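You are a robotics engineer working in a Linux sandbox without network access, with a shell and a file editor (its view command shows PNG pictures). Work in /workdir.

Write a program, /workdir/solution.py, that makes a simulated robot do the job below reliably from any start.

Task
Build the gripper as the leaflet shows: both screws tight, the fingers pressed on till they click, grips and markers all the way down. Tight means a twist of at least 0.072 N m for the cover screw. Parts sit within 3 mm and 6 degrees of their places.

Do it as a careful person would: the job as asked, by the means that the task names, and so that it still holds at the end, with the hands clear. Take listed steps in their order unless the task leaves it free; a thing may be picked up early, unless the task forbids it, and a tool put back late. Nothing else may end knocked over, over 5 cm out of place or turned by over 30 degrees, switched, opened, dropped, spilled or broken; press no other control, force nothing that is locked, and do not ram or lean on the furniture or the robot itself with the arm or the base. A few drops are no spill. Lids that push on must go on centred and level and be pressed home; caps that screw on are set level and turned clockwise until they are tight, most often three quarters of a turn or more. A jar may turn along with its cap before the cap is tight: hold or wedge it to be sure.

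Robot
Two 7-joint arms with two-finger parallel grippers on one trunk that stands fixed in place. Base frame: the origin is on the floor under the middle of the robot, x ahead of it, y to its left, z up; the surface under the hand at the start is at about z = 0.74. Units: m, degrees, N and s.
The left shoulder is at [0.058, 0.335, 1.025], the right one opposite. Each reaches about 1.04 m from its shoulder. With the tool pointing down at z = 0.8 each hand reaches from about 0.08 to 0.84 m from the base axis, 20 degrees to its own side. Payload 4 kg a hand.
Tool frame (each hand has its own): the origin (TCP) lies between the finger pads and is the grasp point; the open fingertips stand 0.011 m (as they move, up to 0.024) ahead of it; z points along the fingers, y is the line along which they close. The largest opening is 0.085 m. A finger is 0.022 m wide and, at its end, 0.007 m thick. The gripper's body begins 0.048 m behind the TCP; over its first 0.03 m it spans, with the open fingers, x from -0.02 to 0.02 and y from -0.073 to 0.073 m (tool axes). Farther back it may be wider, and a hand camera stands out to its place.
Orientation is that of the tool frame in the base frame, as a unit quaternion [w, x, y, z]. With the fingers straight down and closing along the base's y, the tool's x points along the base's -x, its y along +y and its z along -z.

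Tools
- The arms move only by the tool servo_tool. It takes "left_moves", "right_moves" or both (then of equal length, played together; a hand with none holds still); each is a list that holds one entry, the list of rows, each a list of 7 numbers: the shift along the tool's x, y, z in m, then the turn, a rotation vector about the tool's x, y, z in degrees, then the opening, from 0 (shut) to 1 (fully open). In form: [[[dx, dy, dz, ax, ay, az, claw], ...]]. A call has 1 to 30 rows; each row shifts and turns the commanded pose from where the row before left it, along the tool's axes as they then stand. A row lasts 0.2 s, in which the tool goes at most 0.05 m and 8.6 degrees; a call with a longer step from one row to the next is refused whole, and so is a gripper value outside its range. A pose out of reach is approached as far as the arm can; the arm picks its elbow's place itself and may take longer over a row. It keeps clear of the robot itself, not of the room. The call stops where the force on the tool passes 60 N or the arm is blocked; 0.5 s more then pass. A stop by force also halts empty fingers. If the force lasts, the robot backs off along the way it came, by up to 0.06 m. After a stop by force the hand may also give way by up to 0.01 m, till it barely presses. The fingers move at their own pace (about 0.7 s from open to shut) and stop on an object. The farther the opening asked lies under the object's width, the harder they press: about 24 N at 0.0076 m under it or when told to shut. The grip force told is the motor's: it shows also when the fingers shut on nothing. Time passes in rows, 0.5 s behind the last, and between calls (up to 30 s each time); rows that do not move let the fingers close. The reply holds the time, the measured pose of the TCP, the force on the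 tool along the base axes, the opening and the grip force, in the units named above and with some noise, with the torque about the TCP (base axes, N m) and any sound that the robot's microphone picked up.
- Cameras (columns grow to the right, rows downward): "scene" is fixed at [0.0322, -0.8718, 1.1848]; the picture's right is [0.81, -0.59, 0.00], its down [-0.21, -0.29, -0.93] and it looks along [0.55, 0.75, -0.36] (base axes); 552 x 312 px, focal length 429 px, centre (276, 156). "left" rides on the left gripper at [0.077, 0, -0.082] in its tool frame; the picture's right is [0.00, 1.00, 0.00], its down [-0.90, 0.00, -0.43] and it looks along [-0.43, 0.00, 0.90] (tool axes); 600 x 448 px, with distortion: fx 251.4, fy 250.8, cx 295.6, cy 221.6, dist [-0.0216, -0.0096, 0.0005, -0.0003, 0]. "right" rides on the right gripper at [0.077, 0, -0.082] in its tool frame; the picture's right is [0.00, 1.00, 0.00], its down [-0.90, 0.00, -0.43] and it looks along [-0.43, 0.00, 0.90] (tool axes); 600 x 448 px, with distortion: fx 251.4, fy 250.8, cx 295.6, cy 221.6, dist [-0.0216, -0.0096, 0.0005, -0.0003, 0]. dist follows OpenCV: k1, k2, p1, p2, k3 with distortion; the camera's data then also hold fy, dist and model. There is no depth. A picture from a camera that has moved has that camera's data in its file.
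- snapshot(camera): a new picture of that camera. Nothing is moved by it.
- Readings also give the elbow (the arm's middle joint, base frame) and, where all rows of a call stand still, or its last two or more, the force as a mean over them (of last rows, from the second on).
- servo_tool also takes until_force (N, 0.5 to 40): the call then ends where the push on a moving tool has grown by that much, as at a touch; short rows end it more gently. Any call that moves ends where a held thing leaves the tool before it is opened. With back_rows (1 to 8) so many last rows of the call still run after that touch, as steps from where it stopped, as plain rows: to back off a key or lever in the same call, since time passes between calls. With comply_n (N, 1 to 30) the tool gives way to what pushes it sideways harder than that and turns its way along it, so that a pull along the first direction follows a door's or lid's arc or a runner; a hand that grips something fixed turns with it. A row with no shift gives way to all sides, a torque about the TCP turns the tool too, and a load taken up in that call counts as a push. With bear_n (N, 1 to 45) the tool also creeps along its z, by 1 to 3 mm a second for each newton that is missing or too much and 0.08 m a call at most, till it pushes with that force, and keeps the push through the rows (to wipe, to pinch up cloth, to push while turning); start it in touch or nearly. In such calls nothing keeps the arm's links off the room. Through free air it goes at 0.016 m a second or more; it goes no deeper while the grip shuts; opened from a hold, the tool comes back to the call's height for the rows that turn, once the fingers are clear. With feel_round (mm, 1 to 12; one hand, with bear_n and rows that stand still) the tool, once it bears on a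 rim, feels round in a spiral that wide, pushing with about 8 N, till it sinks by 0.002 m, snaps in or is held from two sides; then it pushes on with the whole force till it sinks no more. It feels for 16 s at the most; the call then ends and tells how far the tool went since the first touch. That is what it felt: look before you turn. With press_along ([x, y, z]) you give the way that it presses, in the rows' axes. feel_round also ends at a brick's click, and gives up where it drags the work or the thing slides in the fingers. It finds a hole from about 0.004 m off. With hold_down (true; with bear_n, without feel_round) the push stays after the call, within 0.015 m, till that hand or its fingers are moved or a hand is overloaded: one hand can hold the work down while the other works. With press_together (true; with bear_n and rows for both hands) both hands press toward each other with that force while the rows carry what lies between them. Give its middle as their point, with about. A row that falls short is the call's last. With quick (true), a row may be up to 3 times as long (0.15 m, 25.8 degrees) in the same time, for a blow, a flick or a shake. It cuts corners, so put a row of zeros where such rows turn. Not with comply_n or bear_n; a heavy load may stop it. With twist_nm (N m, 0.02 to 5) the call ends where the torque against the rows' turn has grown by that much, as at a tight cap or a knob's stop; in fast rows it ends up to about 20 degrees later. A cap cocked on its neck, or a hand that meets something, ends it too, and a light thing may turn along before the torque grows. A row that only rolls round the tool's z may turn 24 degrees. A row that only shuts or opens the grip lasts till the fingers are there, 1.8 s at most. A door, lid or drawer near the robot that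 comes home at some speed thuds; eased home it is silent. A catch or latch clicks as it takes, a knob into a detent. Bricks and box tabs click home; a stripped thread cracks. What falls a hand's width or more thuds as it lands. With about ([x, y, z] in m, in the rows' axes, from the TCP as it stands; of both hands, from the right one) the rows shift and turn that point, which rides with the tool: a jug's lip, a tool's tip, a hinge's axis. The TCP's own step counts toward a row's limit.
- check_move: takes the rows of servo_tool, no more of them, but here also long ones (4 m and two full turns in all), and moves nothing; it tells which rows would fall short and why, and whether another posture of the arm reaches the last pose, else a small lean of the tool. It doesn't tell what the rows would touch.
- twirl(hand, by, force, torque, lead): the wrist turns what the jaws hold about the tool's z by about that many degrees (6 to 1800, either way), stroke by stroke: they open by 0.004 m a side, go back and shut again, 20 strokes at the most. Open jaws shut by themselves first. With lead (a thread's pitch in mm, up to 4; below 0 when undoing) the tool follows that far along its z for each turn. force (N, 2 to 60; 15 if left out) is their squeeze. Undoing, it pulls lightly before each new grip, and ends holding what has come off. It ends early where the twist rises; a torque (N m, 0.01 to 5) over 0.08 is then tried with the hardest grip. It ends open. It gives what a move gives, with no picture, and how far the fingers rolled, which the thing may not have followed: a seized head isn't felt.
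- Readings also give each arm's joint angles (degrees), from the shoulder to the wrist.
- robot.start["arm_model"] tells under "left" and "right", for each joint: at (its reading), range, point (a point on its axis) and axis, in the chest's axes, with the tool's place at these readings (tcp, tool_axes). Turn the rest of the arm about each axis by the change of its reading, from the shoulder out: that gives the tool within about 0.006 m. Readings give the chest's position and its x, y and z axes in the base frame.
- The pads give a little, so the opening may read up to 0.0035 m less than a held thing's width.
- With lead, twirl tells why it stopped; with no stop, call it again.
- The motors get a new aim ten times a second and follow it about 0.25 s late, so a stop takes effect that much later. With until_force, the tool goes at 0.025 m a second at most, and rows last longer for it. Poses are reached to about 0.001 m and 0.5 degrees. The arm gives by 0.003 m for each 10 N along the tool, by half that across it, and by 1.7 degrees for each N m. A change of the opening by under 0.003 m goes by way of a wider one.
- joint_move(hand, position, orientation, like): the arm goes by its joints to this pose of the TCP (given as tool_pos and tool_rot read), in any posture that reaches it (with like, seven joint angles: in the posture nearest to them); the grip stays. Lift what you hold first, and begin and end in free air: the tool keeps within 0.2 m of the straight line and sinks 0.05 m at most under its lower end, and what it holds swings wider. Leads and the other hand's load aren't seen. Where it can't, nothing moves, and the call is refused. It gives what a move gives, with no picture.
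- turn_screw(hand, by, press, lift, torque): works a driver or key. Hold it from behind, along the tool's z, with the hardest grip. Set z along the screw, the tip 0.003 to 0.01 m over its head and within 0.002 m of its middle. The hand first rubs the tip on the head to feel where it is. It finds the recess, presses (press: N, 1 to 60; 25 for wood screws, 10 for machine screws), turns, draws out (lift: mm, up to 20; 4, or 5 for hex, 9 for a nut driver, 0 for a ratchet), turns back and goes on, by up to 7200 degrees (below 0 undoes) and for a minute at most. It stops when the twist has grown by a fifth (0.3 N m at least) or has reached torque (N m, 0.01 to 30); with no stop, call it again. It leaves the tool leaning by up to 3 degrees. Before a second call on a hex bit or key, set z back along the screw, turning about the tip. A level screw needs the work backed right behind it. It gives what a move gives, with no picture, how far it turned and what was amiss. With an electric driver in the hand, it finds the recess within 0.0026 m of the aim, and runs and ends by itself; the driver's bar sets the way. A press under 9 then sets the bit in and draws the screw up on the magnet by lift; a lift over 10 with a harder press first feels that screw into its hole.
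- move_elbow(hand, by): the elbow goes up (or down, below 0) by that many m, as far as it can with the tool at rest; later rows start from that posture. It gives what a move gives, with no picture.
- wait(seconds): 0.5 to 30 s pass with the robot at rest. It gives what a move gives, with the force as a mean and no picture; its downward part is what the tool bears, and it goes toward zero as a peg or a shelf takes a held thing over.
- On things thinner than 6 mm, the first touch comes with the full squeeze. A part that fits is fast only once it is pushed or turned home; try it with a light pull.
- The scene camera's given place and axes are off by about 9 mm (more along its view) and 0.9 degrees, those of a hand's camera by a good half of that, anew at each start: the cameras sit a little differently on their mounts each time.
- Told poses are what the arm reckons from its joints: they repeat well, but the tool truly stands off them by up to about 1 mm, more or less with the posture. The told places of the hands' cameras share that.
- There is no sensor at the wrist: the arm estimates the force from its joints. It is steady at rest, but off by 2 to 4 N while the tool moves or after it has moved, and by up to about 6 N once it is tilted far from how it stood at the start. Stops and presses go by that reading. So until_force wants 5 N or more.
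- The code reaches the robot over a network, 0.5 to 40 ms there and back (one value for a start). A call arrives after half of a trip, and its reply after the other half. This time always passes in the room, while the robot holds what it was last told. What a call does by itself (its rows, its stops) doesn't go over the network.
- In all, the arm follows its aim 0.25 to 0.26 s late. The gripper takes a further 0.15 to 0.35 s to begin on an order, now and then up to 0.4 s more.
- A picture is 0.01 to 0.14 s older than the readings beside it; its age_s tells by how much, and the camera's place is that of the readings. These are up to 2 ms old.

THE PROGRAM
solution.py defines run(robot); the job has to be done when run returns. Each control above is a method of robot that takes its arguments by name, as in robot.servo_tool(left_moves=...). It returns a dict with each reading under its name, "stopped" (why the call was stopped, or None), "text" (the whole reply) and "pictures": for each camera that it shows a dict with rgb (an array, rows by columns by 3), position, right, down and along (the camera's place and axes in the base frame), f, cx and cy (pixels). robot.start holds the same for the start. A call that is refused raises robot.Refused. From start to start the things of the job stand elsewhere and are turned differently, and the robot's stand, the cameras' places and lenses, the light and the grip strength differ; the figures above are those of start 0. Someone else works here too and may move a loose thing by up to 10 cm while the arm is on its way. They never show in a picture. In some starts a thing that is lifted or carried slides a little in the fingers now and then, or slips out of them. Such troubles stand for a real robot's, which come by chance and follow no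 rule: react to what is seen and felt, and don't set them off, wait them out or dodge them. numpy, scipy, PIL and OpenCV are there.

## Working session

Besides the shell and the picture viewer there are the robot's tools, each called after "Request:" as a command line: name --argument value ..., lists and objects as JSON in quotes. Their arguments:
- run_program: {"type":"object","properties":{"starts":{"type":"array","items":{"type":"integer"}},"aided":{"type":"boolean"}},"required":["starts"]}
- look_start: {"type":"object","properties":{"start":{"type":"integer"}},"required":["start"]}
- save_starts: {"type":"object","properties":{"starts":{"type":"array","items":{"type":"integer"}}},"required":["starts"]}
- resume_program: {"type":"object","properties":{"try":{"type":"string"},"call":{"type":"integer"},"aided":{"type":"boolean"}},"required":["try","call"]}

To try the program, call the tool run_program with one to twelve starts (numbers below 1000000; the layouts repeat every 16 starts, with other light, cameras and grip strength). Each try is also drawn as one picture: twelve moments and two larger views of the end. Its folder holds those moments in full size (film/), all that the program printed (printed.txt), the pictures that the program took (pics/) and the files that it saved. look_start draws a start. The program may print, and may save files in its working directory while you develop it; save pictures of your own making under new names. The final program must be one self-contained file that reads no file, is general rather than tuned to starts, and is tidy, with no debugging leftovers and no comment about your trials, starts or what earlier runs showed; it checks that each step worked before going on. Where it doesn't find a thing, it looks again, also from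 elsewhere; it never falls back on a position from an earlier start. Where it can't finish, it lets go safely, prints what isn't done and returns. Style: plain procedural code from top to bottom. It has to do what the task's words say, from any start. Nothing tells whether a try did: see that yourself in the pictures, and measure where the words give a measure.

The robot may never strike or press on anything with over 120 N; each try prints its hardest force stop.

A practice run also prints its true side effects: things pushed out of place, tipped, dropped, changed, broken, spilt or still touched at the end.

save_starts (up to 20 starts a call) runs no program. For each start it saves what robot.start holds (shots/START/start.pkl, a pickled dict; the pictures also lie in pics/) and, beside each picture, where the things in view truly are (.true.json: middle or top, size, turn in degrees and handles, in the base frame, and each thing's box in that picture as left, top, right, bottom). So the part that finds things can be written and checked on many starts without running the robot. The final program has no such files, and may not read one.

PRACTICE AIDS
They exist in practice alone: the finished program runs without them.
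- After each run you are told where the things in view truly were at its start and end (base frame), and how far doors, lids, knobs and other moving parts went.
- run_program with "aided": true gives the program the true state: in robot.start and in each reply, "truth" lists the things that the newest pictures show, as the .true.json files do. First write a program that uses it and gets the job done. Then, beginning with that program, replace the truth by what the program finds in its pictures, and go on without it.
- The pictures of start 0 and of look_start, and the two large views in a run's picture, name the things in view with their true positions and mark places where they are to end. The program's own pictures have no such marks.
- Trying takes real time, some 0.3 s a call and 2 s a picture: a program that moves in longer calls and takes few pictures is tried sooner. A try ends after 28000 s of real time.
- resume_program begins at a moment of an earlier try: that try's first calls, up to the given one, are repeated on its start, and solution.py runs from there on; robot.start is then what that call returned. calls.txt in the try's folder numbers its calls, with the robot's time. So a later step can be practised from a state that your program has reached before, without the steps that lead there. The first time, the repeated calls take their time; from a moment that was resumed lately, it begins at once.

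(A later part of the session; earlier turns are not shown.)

```bash
cd /workdir; wc -l src/*.py; cat build.py; ls dev; cat src/a_geom.py src/b_motion.py
```

```text
   95 src/a_geom.py
  215 src/b_motion.py
  221 src/c_shapes.py
  192 src/d_vision.py
  222 src/e_find.py
  148 src/f_plan.py
  204 src/g_look.py
  443 src/h_work.py
   28 src/z_run.py
 1768 total
import sys,glob
src=''.join(open(f).read().rstrip('\n')+'\n\n' for f in sorted(glob.glob('/workdir/src/*.py'))).rstrip('\n')+'\n'
open('/workdir/dev/sol.py','w').write(src)
for f in sys.argv[1:]: src+='\n\n'+open(f'/workdir/dev/{f}.py').read()
open('/workdir/solution.py','w').write(src)
print(len(src.split('\n')),'lines')
__pycache__
base.py
cal0.pkl
cal1.pkl
cal1.py
cal10.pkl
cal11.pkl
cal12.pkl
cal13.pkl
cal14.pkl
cal15.pkl
cal2.pkl
cal2.py
cal3.pkl
cal3.py
cal4.pkl
cal5.pkl
cal6.pkl
cal7.pkl
cal8.pkl
cal9.pkl
dbg.py
ed.py
f_handle_old.py
fake.py
found0.pkl
found1.pkl
found10.pkl
found11.pkl
found12.pkl
found13.pkl
found14.pkl
found15.pkl
found2.pkl
found3.pkl
found4.pkl
found5.pkl
found6.pkl
found7.pkl
found8.pkl
found9.pkl
geo.py
gm.py
h_base.py
h_driver_exp.py
h_proto.py
h_res.py
h_survey.py
h_x1.py
k1.py
kin.py
lay.py
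lg.sh
lib0.py
m1.py
m2.py
m3.py
m4.py
m5.py
meas.py
o1.txt
o2.txt
ov.py
pl1.py
pl2.py
pl3.py
pl4.py
ref.pkl
s1.py
s2.py
s3.py
s4.py
s5.py
s6.py
s7.py
shapes0.py
showp.py
site0.pkl
site1.pkl
site10.pkl
site11.pkl
site12.pkl
site13.pkl
site14.pkl
site15.pkl
site2.pkl
site3.pkl
site4.pkl
site5.pkl
site6.pkl
site7.pkl
site8.pkl
site9.pkl
sol.py
sol_x1_backup.py
src_041
t1.py
t2.py
tr.py
truth.py
v1.py
v2.py
vb.py
vis.py
"""Builds the data gripper of the leaflet, guided by the two hand cameras."""
import functools
import itertools

import cv2
import numpy as np
from scipy import ndimage, spatial
from scipy.spatial.transform import Rotation

MM = 0.001
HANDS = ("left", "right")
FULL_WIDTH = 0.0853
TOOTH = 4.712 * MM
JAW = 36 * MM
UP = np.array([0.0, 0.0, 1.0])
BENCH = np.array([[0.24, -0.62], [1.0, 0.52]])
CELL = 0.004
world = {}


class Trouble(Exception):
    """A step did not work; the caller may try it again."""


# ---------------------------------------------------------------- poses

def pose(rot=None, at=(0, 0, 0)):
    T = np.eye(4)
    T[:3, :3] = np.eye(3) if rot is None else rot
    T[:3, 3] = at
    return T


def shift(x=0.0, y=0.0, z=0.0):
    return pose(None, (x, y, z))


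def turn(axis, degrees):
    return twist(np.r_[0, 0, 0, np.eye(3)["xyz".index(axis)] * np.radians(degrees)])


def twist(d):
    return pose(cv2.Rodrigues(np.asarray(d[3:], float))[0], d[:3])


def untwist(T):
    return np.r_[T[:3, 3], Rotation.from_matrix(T[:3, :3]).as_rotvec()]


def inv(T):
    return pose(T[:3, :3].T, -T[:3, :3].T @ T[:3, 3])


def moved(T, points):
    return np.asarray(points) @ T[:3, :3].T + T[:3, 3]


def squared(axes):
    """The rotation matrix nearest to three rounded axes."""
    return Rotation.from_matrix(np.array(axes).T).as_matrix()


def told_camera(picture):
    return pose(squared([picture["right"], picture["down"], picture["along"]]), picture["position"])


def angle(A, B):
    """Degrees between the orientations of two poses."""
    return np.degrees(np.arccos(np.clip((np.sum(A[:3, :3] * B[:3, :3]) - 1) / 2, -1, 1)))


def lean(A, B=np.eye(4)):
    """Degrees between the z axes of two poses."""
    return np.degrees(np.arccos(np.clip(A[:3, 2] @ B[:3, 2], -1, 1)))


def heading(T):
    return np.degrees(np.arctan2(T[1, 0], T[0, 0]))


def norm(v):
    return np.linalg.norm(v, axis=-1)


def unit(v):
    return v / (norm(v)[..., None] + 1e-12)


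DOWN = turn("y", 180)


def tool_down(at, yaw=0.0, tilt=0.0):
    """Fingers down at a point. At yaw 0 the camera is on the robot's side; tilt points the fingers away from it."""
    return shift(*at) @ turn("z", yaw) @ turn("y", -tilt) @ DOWN


# ---------------------------------------------------------------- the arms

def setup(robot):
    start = robot.start
    chest = pose(np.array(start["chest axes"]).T, start["chest position"])
    world.update(robot=robot, reading=start, arm={}, aim={}, claw={}, told_mount={}, mount={}, held={},
                 shapes=make_shapes(), things=[], built=[], last_seen={}, doubts=[], snaps=0, table=0.739)
    world["shapes"]["shell"] = world["shapes"]["housing"]
    for hand in HANDS:
        told = start["arm_model"][hand]
        tcp = chest @ pose(squared(told["tool_axes"]), told["tcp"])
        world["arm"][hand] = dict(at=np.array(told["at"]), range=np.array(told["range"]), tcp=tcp,
                                  point=moved(chest, told["point"]), axis=unit(told["axis"] @ chest[:3, :3].T))
        world["told_mount"][hand] = world["mount"][hand] = inv(tcp) @ told_camera(start["pictures"][hand])
        world["aim"][hand], world["claw"][hand], world["held"][hand] = tool(hand), 1.0, None


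def act(control, **args):
    try:
        world["reading"] = getattr(world["robot"], control)(**args)
    except world["robot"].Refused as refusal:
        raise Trouble("the robot refused a call: " + str(refusal))
    world["snaps"] += any(line.startswith("heard") and "snap" in line for line in world["reading"]["text"].split("\n"))
    return world["reading"]


def tool(hand):
    w, x, y, z = world["reading"][hand + "_tool_rot"]
    return pose(Rotation.from_quat([x, y, z, w]).as_matrix(), world["reading"][hand + "_tool_pos"])


def joints(hand):
    return np.array(world["reading"][hand + "_joint angles"], float)


def width(hand):
    return world["reading"][hand + "_gripper_width"]


def shoulder(hand):
    return world["arm"][hand]["point"][1]


def other(hand):
    return HANDS[1 - HANDS.index(hand)]


def forward(hand, q):
    """The tool's pose at these joint angles, and the joints' axes and points."""
    arm, T, axes, points = world["arm"][hand], np.eye(4), [], []
    for point, axis, change in zip(arm["point"], arm["axis"], np.radians(q - arm["at"])):
        axes.append(T[:3, :3] @ axis)
        points.append(T[:3, :3] @ point + T[:3, 3])
        rot = cv2.Rodrigues(axis * change)[0]
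        T = T @ pose(rot, point - rot @ point)
    return T @ arm["tcp"], np.array(axes), np.array(points)


def follow(hand, q, path):
    """Predicts the joint angles at the end of a path, and rates how awkward it is (inf: out of reach)."""
    low, high = world["arm"][hand]["range"].T
    awkward = 0.0
    for goal in path + path[-1:] * 2:
        T, axes, points = forward(hand, q)
        jacobian = np.r_[np.cross(axes, T[:3, 3] - points).T, axes.T]
        error = np.r_[goal[:3, 3] - T[:3, 3], cv2.Rodrigues(goal[:3, :3] @ T[:3, :3].T)[0].ravel()]
        for _ in range(2):
            step = np.degrees(jacobian.T @ np.linalg.solve(jacobian @ jacobian.T + 1e-4 * np.eye(6), error))
            free = (q + step > low) & (q + step < high)
            if free.all():
                break
            jacobian = jacobian * free
        q = np.clip(q + step, low, high)
        if norm(error[:3]) > 0.08 or q[3] < 8 or abs(q[2]) > 110:
            return q, np.inf
        margin = min((q - low).min(), (high - q).min())
        awkward = max(awkward, max(0, 12 - margin) / 6 + max(0, 36 - q[3]) ** 2 / 100 + max(0, abs(q[2]) - 55) / 20)
    return q, awkward if norm(error[:3]) < 0.003 and norm(error[3:]) < 0.02 else np.inf


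def between(A, B, step=0.04, degrees=8.0):
    d = untwist(inv(A) @ B)
    n = int(max(1, np.ceil(norm(d[:3]) / step), np.ceil(np.degrees(norm(d[3:])) / degrees)))
    return [A @ twist(d * k / n) for k in range(1, n + 1)]


def swing(A, B, extra):
    """A straight way from A to B that turns about the vertical, by extra degrees more than it has to."""
    rot = B[:3, :3] @ A[:3, :3].T
    spin = np.degrees(np.arctan2(rot[1, 0] - rot[0, 1], rot[0, 0] + rot[1, 1]))
    rest = untwist(inv(A) @ turn("z", -spin) @ B) * [0, 0, 0, 1, 1, 1]
    spin += extra
    n = int(max(1, np.ceil(norm(B[:3, 3] - A[:3, 3]) / 0.045), np.ceil((abs(spin) + np.degrees(norm(rest))) / 8.4)))
    return [pose((turn("z", spin * k / n) @ A @ twist(rest * k / n))[:3, :3], A[:3, 3] + (B[:3, 3] - A[:3, 3]) * k / n)
            for k in range(1, n + 1)]


def play(hand, path, opening=None, still=0, **options):
    """Sends a hand along a list of poses, with one opening for all or one for each. Returns why it stopped short, or None."""
    poses = [world["aim"][hand]] + path
    poses += poses[-1:] * still
    claws = np.broadcast_to(world["claw"][hand] if opening is None else np.clip(np.divide(opening, FULL_WIDTH), 0, 1), len(poses) - 1)
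    rows = [[*(untwist(inv(A) @ B) * np.repeat([1, 180 / np.pi], 3)).round(9).tolist(), float(claw)]
            for A, B, claw in zip(poses, poses[1:], claws)]
    world["claw"][hand], why = claws[-1], None
    for k in range(0, len(rows), 30):
        reply = act("servo_tool", **{hand + "_moves": [rows[k:k + 30]]}, **options)
        why = reply["stopped"] or ("out of reach" if "out of reach" in reply["text"] else None)
        world["aim"][hand] = tool(hand) if why or "bear_n" in options else poses[min(k + 30, len(rows))]
        load = world["held"][hand]
        if load and width(hand) < load["wide"] - 0.004:
            world["held"][hand], world["last_seen"][load["kind"]] = None, tool(hand) @ load["in_hand"]
            raise Trouble("the " + load["kind"] + " slipped out of the fingers")
        if why:
            break
    return why


def trust_reading(hand, share, turning=True):
    """Moves the remembered aim by a share of the way to where the tool is read to be."""
    off = untwist(inv(world["aim"][hand]) @ tool(hand))
    if norm(off[:3]) > 2 * MM or np.degrees(norm(off[3:])) > 1:
        share, turning = 1.0, True
    world["aim"][hand] = world["aim"][hand] @ twist(off * share * np.repeat([1, turning], 3))


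def move(hand, goal, opening=None, step=0.04, **options):
    return play(hand, between(world["aim"][hand], goal, step), opening, **options)


def settle(hand, goal, within=0.25 * MM):
    """Goes to a pose nearby and corrects what the joints' friction leaves of the way."""
    why = move(hand, goal, step=0.015, still=1)
    for _ in range(5):
        if why or norm(tool(hand)[:3, 3] - goal[:3, 3]) < within:
            break
        trust_reading(hand, 0.6, turning=False)
        why = move(hand, goal, still=1)
    return why


def raised(T, z):
    return shift(z=max(0.0, z - T[2, 3])) @ T


def brushing(hand, path, mate):
    """Rates how near a hand and its load come on a way to the leaflet, or to the other hand at the pose mate."""
    points, load = hand_shape(width(hand) + 0.01)["corners"][::5], world["held"][hand]
    if load:
        points = np.r_[points, moved(load["in_hand"], shape(load)["corners"][::3])]
    swept, room = np.concatenate([moved(T, points) for T in path[::-2]]), 0.03
    tall = [(shape(thing), thing["pose"], 0.0) for thing in loose("leaflet")]
    for model, T, margin in tall + [(hand_shape(width(other(hand))), mate, 0.01)] * (mate is not None):
        near = moved(inv(T), swept)
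        near = near[((near > model["corners"].min(0) - 0.04) & (near < model["corners"].max(0) + 0.04)).all(1)]
        if len(near):
            room = min(room, distance(model["hull"], near).min() - margin)
    return crowding(room, 0.02)


def route(hand, goal, z, mate=None):
    """The cost and the poses of the handiest way up to a height, across, and down to a goal."""
    start = world["aim"][hand]
    A, B = raised(start, z), raised(goal, z)
    rise = between(start, A) if A[2, 3] > start[2, 3] + MM else []
    sink = between(B, goal) if B[2, 3] > goal[2, 3] + MM else []
    best = np.inf, None
    for extra in (0, 360, -360):
        path = rise + swing(A, B, extra) + sink
        if len(path) / 40 < best[0] and len(path) < len(rise + sink) + 52:
            cost = len(path) / 40 + follow(hand, joints(hand), path)[1]
            if cost < best[0]:
                best = cheapest([best, (cost + brushing(hand, path[len(rise):], mate), path)])
    return best


def raise_elbow(hand, sunk=30):
    """Brings an elbow that has sunk to one side back over the arm."""
    if abs(joints(hand)[2]) > sunk:
        act("move_elbow", hand=hand, by=0.2)
        world["aim"][hand] = tool(hand)


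def travel(hand, goal, z, opening=None):
    path = route(hand, goal, z, tool(other(hand)))[1]
    if path is None:
        raise Trouble("the arm cannot get there")
    why = play(hand, path, opening, still=1)
    if why:
        raise Trouble("the arm was stopped on its way: " + why)
    trust_reading(hand, 0.5)


def bearing(hand, at):
    """The direction from a shoulder to a point, in degrees."""
    return np.degrees(np.arctan2(at[1] - shoulder(hand)[1], at[0] - shoulder(hand)[0]))


def handiest(hand, goals, z):
    """Of several (cost, pose) options, the pose that is cheapest together with the way to it."""
    best = np.inf, None
    for cost, goal in sorted(goals, key=lambda option: option[0]):
        if cost < best[0]:
            best = cheapest([best, (cost + route(hand, goal, z, tool(other(hand)))[0], goal)])
    if best[1] is None:
        raise Trouble("the arm cannot get there")
    return best[1]


def park(hand):
    at = shoulder(hand) * [0, 1.3, 0] + [0.45, 0, 1.02]
    if norm(tool(hand)[:3, 3] - at) > 0.02:
        travel(hand, handiest(hand, [(0.3 * (yaw < 90), tool_down(at, yaw)) for yaw in range(-45, 270, 45)], 1.0), 1.0)
    raise_elbow(hand)
```

```bash
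cd /workdir; cat src/h_work.py src/z_run.py
```

```text
# ---------------------------------------------------------------- taking and putting

def shut_on(hand, kind, wide, opening):
    play(hand, [], 0.0, still=2)
    say("width", width(hand), wide, world["reading"][hand + "_grasp_force"])
    if not -3.5 * MM < width(hand) - wide < 2 * MM:
        play(hand, [], opening, still=2)
        raise Trouble("the fingers did not close on the " + kind)


def grasp(thing, hand, G, wide, opening):
    """Looks at a thing from close by and shuts the fingers on it."""
    planned = thing["pose"]
    travel(hand, planned @ G @ shift(z=-0.065), cruise(), opening)
    above = look(hand)
    confirm(thing, above)
    if angle(planned, thing["pose"]) > 25 or clearance(thing["pose"] @ G, opening, thing) < 0:
        raise Trouble("the " + thing["kind"] + " needs another grasp")
    move(hand, thing["pose"] @ G @ shift(z=-0.06))
    if move(hand, thing["pose"] @ G @ shift(z=-0.003), step=0.005, until_force=9, still=1):
        raise Trouble("something is in the fingers' way")
    between_pads = look(hand)
    T, support = measure(thing, [above, between_pads])
    say("between", thing, T, support)
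    if present(thing, [between_pads], T) < 0.5:
        forget(thing)
        raise Trouble("the " + thing["kind"] + " has been moved")
    thing["pose"] = T
    settle(hand, T @ G, 0.4 * MM)
    shut_on(hand, thing["kind"], wide, opening)


def pick(thing, rest, hand, G, wide, opening):
    """Takes a thing up; rest is the way up in which it can be put down again."""
    park(other(hand))
    grasp(thing, hand, G, wide, opening)
    pads = shift(z=0.015)
    off = untwist(inv(tool(hand) @ pads) @ thing["pose"] @ G @ pads)
    thing.update(in_hand=pads @ twist(off * [1, 0, 1, 0, 1, 0]) @ inv(G @ pads), wide=width(hand), rest=rest)
    forget(thing)
    world["held"][hand] = thing
    move(hand, shift(z=0.02) @ world["aim"][hand], step=0.007)


def let_go(hand):
    world["held"][hand] = None
    play(hand, [], width(hand) + 0.008, still=2)
    move(hand, shift(z=0.021) @ world["aim"][hand], step=0.007)


def footprint(thing):
    """Points that cover a thing on its site: the housing lies crosswise there, other things any way round."""
    if thing["kind"] == "housing":
        return table_grid((-0.029, -0.071), (0.03, 0.072), 0, 0.0142).reshape(-1, 3)
    radius = norm(np.ptp(moved(thing["rest"], shape(thing)["corners"]), axis=0)[:2]) / 2
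    return np.concatenate([ring(disc(share * radius / MM), 0) for share in (0.3, 0.7, 1)])


def set_down(hand):
    """Puts what a hand holds on a free spot of the table."""
    thing = world["held"][hand]
    spot, centre = best_site(footprint(thing))[1], middle(dict(thing, pose=thing["rest"])) * [1, 1, 0]
    ends = [shift(*spot) @ turn("z", yaw) @ shift(*-centre) @ thing["rest"] @ inv(thing["in_hand"])
            for yaw in ((90, 270) if thing["kind"] == "housing" else range(0, 360, 30))]
    above = handiest(hand, [(crowding(clearance(T, thing["wide"] + 0.008), 0.02), shift(z=0.015) @ T)
                            for T in ends if in_reach(hand, T)], cruise())
    end = shift(z=-0.015) @ above @ thing["in_hand"]
    travel(hand, above, cruise())
    check_hold(hand, look(hand))
    move(hand, shift(z=0.006) @ end @ inv(thing["in_hand"]), step=0.005)
    move(hand, shift(z=-0.005) @ end @ inv(thing["in_hand"]), step=0.001, until_force=5, still=1)
    thing["pose"] = level(thing, tool(hand) @ thing["in_hand"])
    say("set_down", thing, tool(hand) @ thing["in_hand"], 0)
    let_go(hand)
    world["things"].append(thing)


def plan_move(thing):
    """The cost, the next rest and the grasp for moving a thing: to stand upright if that can be, else nearer to that."""
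    pinches = sum(PINCHES[thing["kind"]], [])
    for rest in sorted(rests_of(thing["kind"]), key=lean):
        if lean(rest) < max(1, lean(thing["rest"]) - 45):
            cost, plan = plan_grasp(thing, holds(thing, pinches, range(-165, 181, 15), [thing["rest"], rest]), lambda *_: 0)
            if plan:
                return cost, rest, plan
    return np.inf, None, None


def shift_aside(thing):
    _, rest, plan = plan_move(thing)
    if plan is None:
        doubt(thing)
        raise Trouble("the fingers cannot get at the " + thing["kind"])
    pick(thing, rest, *plan)
    set_down(plan[0])


def recover():
    """After a trouble: puts down what the hands hold and draws them back."""
    for hand in HANDS:
        try:
            if world["held"][hand]:
                move(hand, raised(world["aim"][hand], cruise()), step=0.01)
                set_down(hand)
            elif tool(hand)[2, 3] < cruise():
                let_go(hand)
        except Trouble as trouble:
            say("recover", str(trouble))


def insist(step, *args, tries=8):
    """Tries a step until it works."""
    for _ in range(tries - 1):
        try:
            return step(*args)
        except Trouble as trouble:
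            say("TROUBLE", str(trouble))
            recover()
    return step(*args)


def place_housing():
    """Makes sure that the housing stands crosswise on a flat spot that both hands reach."""
    if not loose("housing"):
        search("housing")
    work = housing()
    if "site" not in work or norm(work["site"] - middle(work)) > 0.02:
        points = footprint(work)
        here = site_costs(work["pose"][None, :3, 3], moved(turn("z", heading(work["pose"]) - 90), points), work)[0]
        if here + 8 * work["pose"][0, 0] ** 2 + lean(work["pose"]) / 5 > best_site(points, work)[0] + 2.5:
            shift_aside(work)
        work["site"] = middle(work)


# ---------------------------------------------------------------- fitting the parts

# how far each part travels from its first touch to its seat (mm), the push that takes it home (N),
# and the height over its seat (mm) from which on it counts as caught on something
FITS = dict(servo=(45, 10, 3), pinion=(10, 10, 2.6), rack=(10.5, 9, 3.6), cover=(23.5, 10, 2.6), screw=(11.7, 7, 2.4),
            finger=(14.5, 25, 2.6), grip=(18.5, 16, 2.2), marker=(9, 14, 2.2))


def seat_of(kind, parent, place):
    """Where a part belongs, in the housing's axes; place is given in the axes of its parent, if it has one."""
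    entry = shift(z=FITS[kind][0] * MM)
    return upright(parent["seat"] @ place @ entry) @ inv(entry) if parent else place


def fetch(kind, seat):
    """Takes up a part so that it can be fitted, by way of another spot if need be. Returns the hand."""
    depth = FITS[kind][0] * MM
    tilts, sunk = (range(-60, 61, 15), shift(z=-depth)) if kind == "screw" else ([0], np.eye(4))
    for attempt in range(4):
        if not loose(kind):
            search(kind)
        for hand in HANDS:
            raise_elbow(hand)
        options = [(*plan_grasp(thing, holds(thing, PINCHES[kind][0], tilts, [thing["rest"], sunk]),
                                lambda hand, G, wide: plan_seat(hand, kind, G, wide, seat, depth)[0]), thing) for thing in loose(kind)]
        cost, plan, thing = cheapest(options)
        say("plan", kind, cost, plan and (plan[0], plan[2:], round(lean(plan[1], DOWN))))
        detour, nearest = cheapest((plan_move(one)[0] + 2.5 + 3 * attempt, one) for one in loose(kind)) if cost > 4 else (np.inf, None)
        if cost < detour:
            pick(thing, np.eye(4), *plan)
            return plan[0]
        shift_aside(nearest)
    raise Trouble("the " + kind + " cannot be taken the right way")


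def tool_over(hand, seat, height):
    """The tool's pose that puts the part in its fingers at a height over a seat."""
    return housing()["pose"] @ seat @ shift(z=height) @ inv(world["held"][hand]["in_hand"])


def height_over(hand, seat):
    return (inv(housing()["pose"] @ seat) @ tool(hand) @ world["held"][hand]["in_hand"])[2, 3]


def take_aim(hand, parent, place):
    """Looks at the part and its seat from the side and from just over it. Returns the seat."""
    kind, pictures = world["held"][hand]["kind"], []
    depth = FITS[kind][0] * MM
    for height, aside in ((0.04, 0.065 if kind == "cover" else 0.04), (0.008, 0)):
        goal = tool_over(hand, seat_of(kind, parent, place), depth + height)
        if pictures:
            move(hand, raised(goal, tool(hand)[2, 3]))
            move(hand, goal, still=1)
        else:
            travel(hand, raised(goal @ shift(y=aside), cruise()), cruise())
        pictures.append(look(hand))
        check_hold(hand, pictures[-1])
        check_work(pictures)
        if parent:
            check_train(parent["root"], pictures)
    return seat_of(kind, parent, place)


def sink(hand, seat, height, force):
    """Lowers the part to a height over its seat, or until it bears with a force. Returns the height that it got to."""
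    goal = tool_over(hand, seat, height)
    if force > 7:
        goal = shift(z=goal[2, 3] - world["aim"][hand][2, 3]) @ world["aim"][hand]
    move(hand, goal, step=0.0011, until_force=force, still=1)
    say("down", hand, seat)
    return height_over(hand, seat)


def lower_home(hand, seat, feeling):
    """Lowers the part into its seat and presses it home, feeling round for the way in if need be. Tells whether it got there."""
    kind, snaps = world["held"][hand]["kind"], world["snaps"]
    depth, push, caught = np.multiply(FITS[kind], [MM, 1, MM])
    settle(hand, tool_over(hand, seat, depth + 0.0015))
    say("entry", hand, seat)
    if sink(hand, seat, -0.002, 7) > 0.0016 or push > 10:
        sink(hand, seat, -push * 0.0006, push)
    if (feeling or push > 10) and height_over(hand, seat) > caught and world["snaps"] == snaps:
        play(hand, [], still=2, bear_n=min(push, 10), feel_round=2.5)
        say("felt", hand, seat)
        sink(hand, seat, -push * 0.0006, push)
    return height_over(hand, seat) < caught or kind == "finger" and world["snaps"] > snaps


def peck(hand, seat, rim):
    """Tries spots round a seat until the screw's tip sinks under a rim's height. Returns that spot, or None."""
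    for k, radius in enumerate([0] + [0.7] * 5 + [1.3] * 8):
        spot = shift(radius * MM * np.cos(2.5 * k), radius * MM * np.sin(2.5 * k)) @ seat
        move(hand, shift(z=rim + 0.0018 - height_over(hand, seat)) @ world["aim"][hand])
        settle(hand, tool_over(hand, spot, rim + 0.0018), 0.35 * MM)
        say("entry", hand, seat)
        if sink(hand, spot, -0.002, 7) < rim - 0.0018:
            return spot
    return None


def thread_in(hand, seat):
    """Touches the cover to learn where the screw's tip is, then finds the cover's hole and the housing's. Tells whether it did."""
    screw, top, beside = world["held"][hand], FITS["screw"][0] * MM, shift(y=0.0055) @ seat
    move(hand, tool_over(hand, beside, top + 0.005), still=1)
    error = sink(hand, beside, top - 0.005, 7) - top
    if abs(error) > 0.004:
        return False
    screw["in_hand"] = screw["in_hand"] @ shift(z=-error)
    check_hold(hand, look(hand), (1.2, 0.2, 0.1))
    spot = peck(hand, seat, top)
    if spot is None or height_over(hand, seat) < 0.002:
        return spot is not None
    return peck(hand, shift(*over_hole(seat)[:3, 3] - seat[:3, 3]) @ spot, 0.0038) is not None


def over_hole(seat):
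    """A screw's seat, put over the nearer of the housing's holes."""
    return shift(np.sign(seat[0, 3]) * 0.06, 0, seat[2, 3])


def centre_jaw(hand, root):
    """Slides a jaw to its place by the part of it that is still between the fingers."""
    rack = world["built"][root]
    for _ in range(4):
        pictures = [look(hand)]
        check_work(pictures)
        check_train(root, pictures)
        error = np.sign(rack["seat"][0, 3]) * JAW - rack["seat"][0, 3]
        if abs(error) < 0.5 * MM:
            break
        move(hand, shift(*housing()["pose"][:3, 0] * error) @ world["aim"][hand], step=0.001, until_force=7, still=1)


def inspect(hand, part, rides):
    """Looks at a fitted part from two sides. Returns the pose that it has on the housing, and how well that fits."""
    start, pictures = world["aim"][hand], []
    for goal in (start @ shift(z=-0.02), raised(start @ shift(y=-0.035), cruise())):
        move(hand, goal, still=1)
        pictures.append(look(hand))
    check_work(pictures)
    if rides:
        check_train(part["root"], pictures)
    slack = 0.7 if rides else 1.5
    T, support = fit_fitted([part], pictures, part["seat"], [(0, 0, z * MM) for z in (0, 3, 6)], belief([slack, slack, 3], [1.5, 1.5, 3]))
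    say("inspect", dict(part, pose=part["seat"]), T, support)
    return T, support


def press_on(hand, part, force):
    """Presses on the top of a fitted part with the shut fingers."""
    corners = shape(part)["corners"]
    top = housing()["pose"] @ part["seat"] @ shift(*corners[corners[:, 2] > corners[:, 2].max() - 0.1 * MM].mean(0))
    goals = [top @ tool_down((0, 0, fingertip(0) + 0.01), yaw) for yaw in range(0, 360, 45)]
    travel(hand, handiest(hand, [(crowding(clearance(T @ shift(z=0.008), 0)), T) for T in goals], cruise()), cruise(), 0.0)
    move(hand, world["aim"][hand] @ shift(z=0.012 + force * 0.0006), step=0.0012, until_force=force, still=1)
    move(hand, raised(world["aim"][hand], top[2, 3] + 0.045), step=0.01)


def seated(part, T, support):
    off = inv(part["seat"]) @ T
    return support > 0.3 and off[2, 3] < FITS[part["kind"]][2] * MM and norm(off[:2, 3]) < 2.5 * MM and lean(off) < 3.5


def check_fit(hand, part, snaps):
    """Makes sure that a part sits, pressing on it if need be; a finger sits once there has been another snap."""
    kind, rides = part["kind"], world["built"][part["root"]]["kind"] == "rack" != part["kind"]
    T, support = inspect(hand, part, rides)
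    if support > 0.3 and (world["snaps"] == snaps if kind == "finger" else not seated(part, T, support)):
        press_on(hand, dict(part, seat=T), FITS[kind][1] + 8)
        T, support = inspect(hand, part, rides)
    if not (world["snaps"] > snaps if kind == "finger" else seated(part, T, support)):
        world["built"].pop()
        rebuild()
        part.update(pose=housing()["pose"] @ T, rest=shift(z=T[2, 3]))
        world["things"].append(part)
        raise Trouble("the " + kind + " does not sit right")
    if not rides:
        part["seat"] = shift(*T[:2, 3], part["seat"][2, 3]) @ turn("z", heading(T))
        rebuild()


def add(kind, parent, place):
    """Fetches a part, fits it and checks that it sits. Returns it."""
    place_housing()
    hand = fetch(kind, seat_of(kind, parent, place))
    part, depth = world["held"][hand], FITS[kind][0] * MM
    S = plan_seat(hand, kind, inv(part["in_hand"]), part["wide"], seat_of(kind, parent, place), depth)[1]
    if S is None:
        raise Trouble("the " + kind + " cannot be fitted as it is held")
    for attempt in range(3):
        seat, snaps = take_aim(hand, parent, place @ S), world["snaps"]
        if thread_in(hand, seat) if kind == "screw" else lower_home(hand, seat, attempt > 0):
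            break
        move(hand, shift(z=depth + 0.01 - height_over(hand, seat)) @ world["aim"][hand], step=0.004)
    else:
        raise Trouble("the " + kind + " does not go in")
    world["held"][hand], rides = None, parent and kind != "screw"
    part.update(seat=over_hole(seat) if kind == "screw" else seat, root=parent["root"] if rides else len(world["built"]))
    world["built"].append(part)
    rebuild()
    if kind == "marker":
        centre_jaw(hand, part["root"])
    let_go(hand)
    if kind != "screw":
        check_fit(hand, part, snaps)
    return part


# ---------------------------------------------------------------- the screws

STROKE = 84
COVER_TOP = 60.4 * MM
SNUG, TIGHT = 0.045, 0.078


def head_grasp(screw, yaw):
    """The tool's pose at the start of a stroke on a screw's head."""
    return housing()["pose"] @ tool_down((*screw["seat"][:2, 3], COVER_TOP + fingertip(0.009)), yaw) @ turn("z", -STROKE / 2)


def plan_strokes(screw, holder, G, wide):
    """The cost and the yaw of turning a screw with one hand while the other holds the housing."""
    hand, options = other(holder), []
    if ((housing()["pose"] @ G)[1, 3] - head_grasp(screw, 0)[1, 3]) * shoulder(holder)[1] < 0:
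        return np.inf, None
    for yaw in (0, 180):
        T = head_grasp(screw, yaw)
        room = min(gap(hand_shape(0.016), inv(housing()["pose"] @ G) @ T @ turn("z", a), hand_shape(wide + 0.012), 0.06)
                   for a in (0, STROKE / 2, STROKE))
        cost, path = route(hand, T, cruise()) if room > 0.02 else (np.inf, None)
        if path:
            options.append((cost + crowding(room - 0.015, 0.04) + follow(hand, joints(hand), path + between(T, T @ turn("z", STROKE)))[1], yaw))
    return cheapest(options)


def stroke(hand, start, count):
    """Turns what is under the fingers clockwise: shut, turn, open, turn back. The pads slip once it is tight."""
    there = between(start, start @ turn("z", STROKE), degrees=21.1)
    path = [start] + there + there[-1:] + there[-2::-1] + [start]
    raise_elbow(hand, 45)
    settle(hand, start, 0.4 * MM)
    if play(hand, path * count, ([0.0] * (len(there) + 1) + [0.015] * (len(there) + 1)) * count):
        play(hand, [], 0.015, still=2)


def resists(hand, start, torque):
    """Tells whether the screw under the fingers takes a torque."""
    move(hand, start @ turn("z", 15), 0.015, still=1)
    reply = act("twirl", hand=hand, by=50, force=60, lead=0.7, torque=torque)
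    world["aim"][hand] = tool(hand)
    move(hand, start, 0.015, still=1)
    return "torque asked for" in reply["text"]


def brace(screw):
    """Holds the housing with one hand and brings the other over a screw. Returns that hand and its yaw."""
    place_housing()
    for hand in HANDS:
        park(hand)
    work = housing()
    plan = plan_grasp(work, holds(work, PINCHES["housing"][1], (-55, -45, -35, 35, 45, 55), [np.eye(4)]),
                      lambda *hold: plan_strokes(screw, *hold)[0])[1]
    if plan is None:
        raise Trouble("the housing cannot be held for screwing")
    holder, G, wide, opening = plan
    hand, yaw = other(holder), plan_strokes(screw, holder, G, wide)[1]
    say("brace", holder, yaw, round(lean(G, DOWN)), "up" if G[2, 0] > 0 else "down")
    outward = work["pose"][:3, 0] * np.sign(screw["seat"][0, 3])
    travel(hand, shift(*0.04 * outward + 0.07 * UP) @ head_grasp(screw, yaw), cruise(), 0.015)
    check_work([look(hand)])
    travel(holder, work["pose"] @ G @ shift(z=-0.06), cruise(), opening)
    check_work([look(hand)])
    if move(holder, work["pose"] @ G, step=0.005, until_force=9, still=1):
        raise Trouble("something is in the fingers' way")
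    shut_on(holder, "housing", wide, opening)
    pictures = []
    for over in (0.02 * outward + 0.05 * UP, 0.015 * UP):
        move(hand, shift(*over) @ head_grasp(screw, yaw), still=1)
        pictures.append(look(hand))
        check_work(pictures)
    return hand, yaw


def screw_down(screw):
    """Turns a screw down with the fingertips, which just touch the cover. Tells whether they got it tight."""
    hand, yaw = brace(screw)
    start = head_grasp(screw, yaw)
    settle(hand, start @ shift(z=-0.003))
    move(hand, start @ shift(z=0.005), step=0.0005, until_force=5, still=1)
    touch = (inv(start) @ tool(hand))[2, 3]
    say("touch", touch)
    if abs(touch) > 2.5 * MM:
        raise Trouble("the fingers do not get round the screw's head")
    start = start @ shift(z=np.clip(touch, -MM, MM) - 0.2 * MM)
    for batch in range(15):
        stroke(hand, start, 3)
        if batch > 7 and resists(hand, start, SNUG):
            break
    else:
        raise Trouble("the screw does not come down on the cover")
    stroke(hand, start, 2)
    tight = any(resists(hand, start, TIGHT) for _ in range(2))
    say("tight", batch, tight)
    screw["seat"][2, 3] = COVER_TOP - 15.7 * MM
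    rebuild()
    let_go(hand)
    park(hand)
    let_go(other(hand))
    return tight
# ---------------------------------------------------------------- the job

def build():
    survey()
    servo = insist(add, "servo", None, shift(z=8.05 * MM))
    pinion = insist(add, "pinion", servo, shift(z=34.1 * MM))
    lag = np.radians((heading(pinion["seat"]) + 180 / 14) % (360 / 14) - 180 / 14) * 10.5 * MM
    racks = [insist(add, "rack", None, turn("z", yaw) @ shift(lag - JAW, 0, 42.3 * MM)) for yaw in (0, 180)]
    cover = insist(add, "cover", None, shift(z=52.7 * MM))
    screws = [insist(add, "screw", cover, shift(x * MM, 0, -4 * MM)) for x in (60, -60)]
    for screw in screws:
        insist(screw_down, screw)
    fingers = [insist(add, "finger", rack, shift(z=19.4 * MM)) for rack in racks]
    for finger in fingers:
        insist(add, "grip", finger, shift(2.23 * MM, 0, 36 * MM))
    for finger, yaw in zip(fingers, (0, 180)):
        insist(add, "marker", finger, shift(-21.1 * MM, 0, 13.6 * MM) @ turn("z", yaw))


def run(robot):
    setup(robot)
    try:
        build()
    except Trouble as trouble:
        print("Not finished:", trouble)
        recover()
    for hand in HANDS:
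        park(hand)
```

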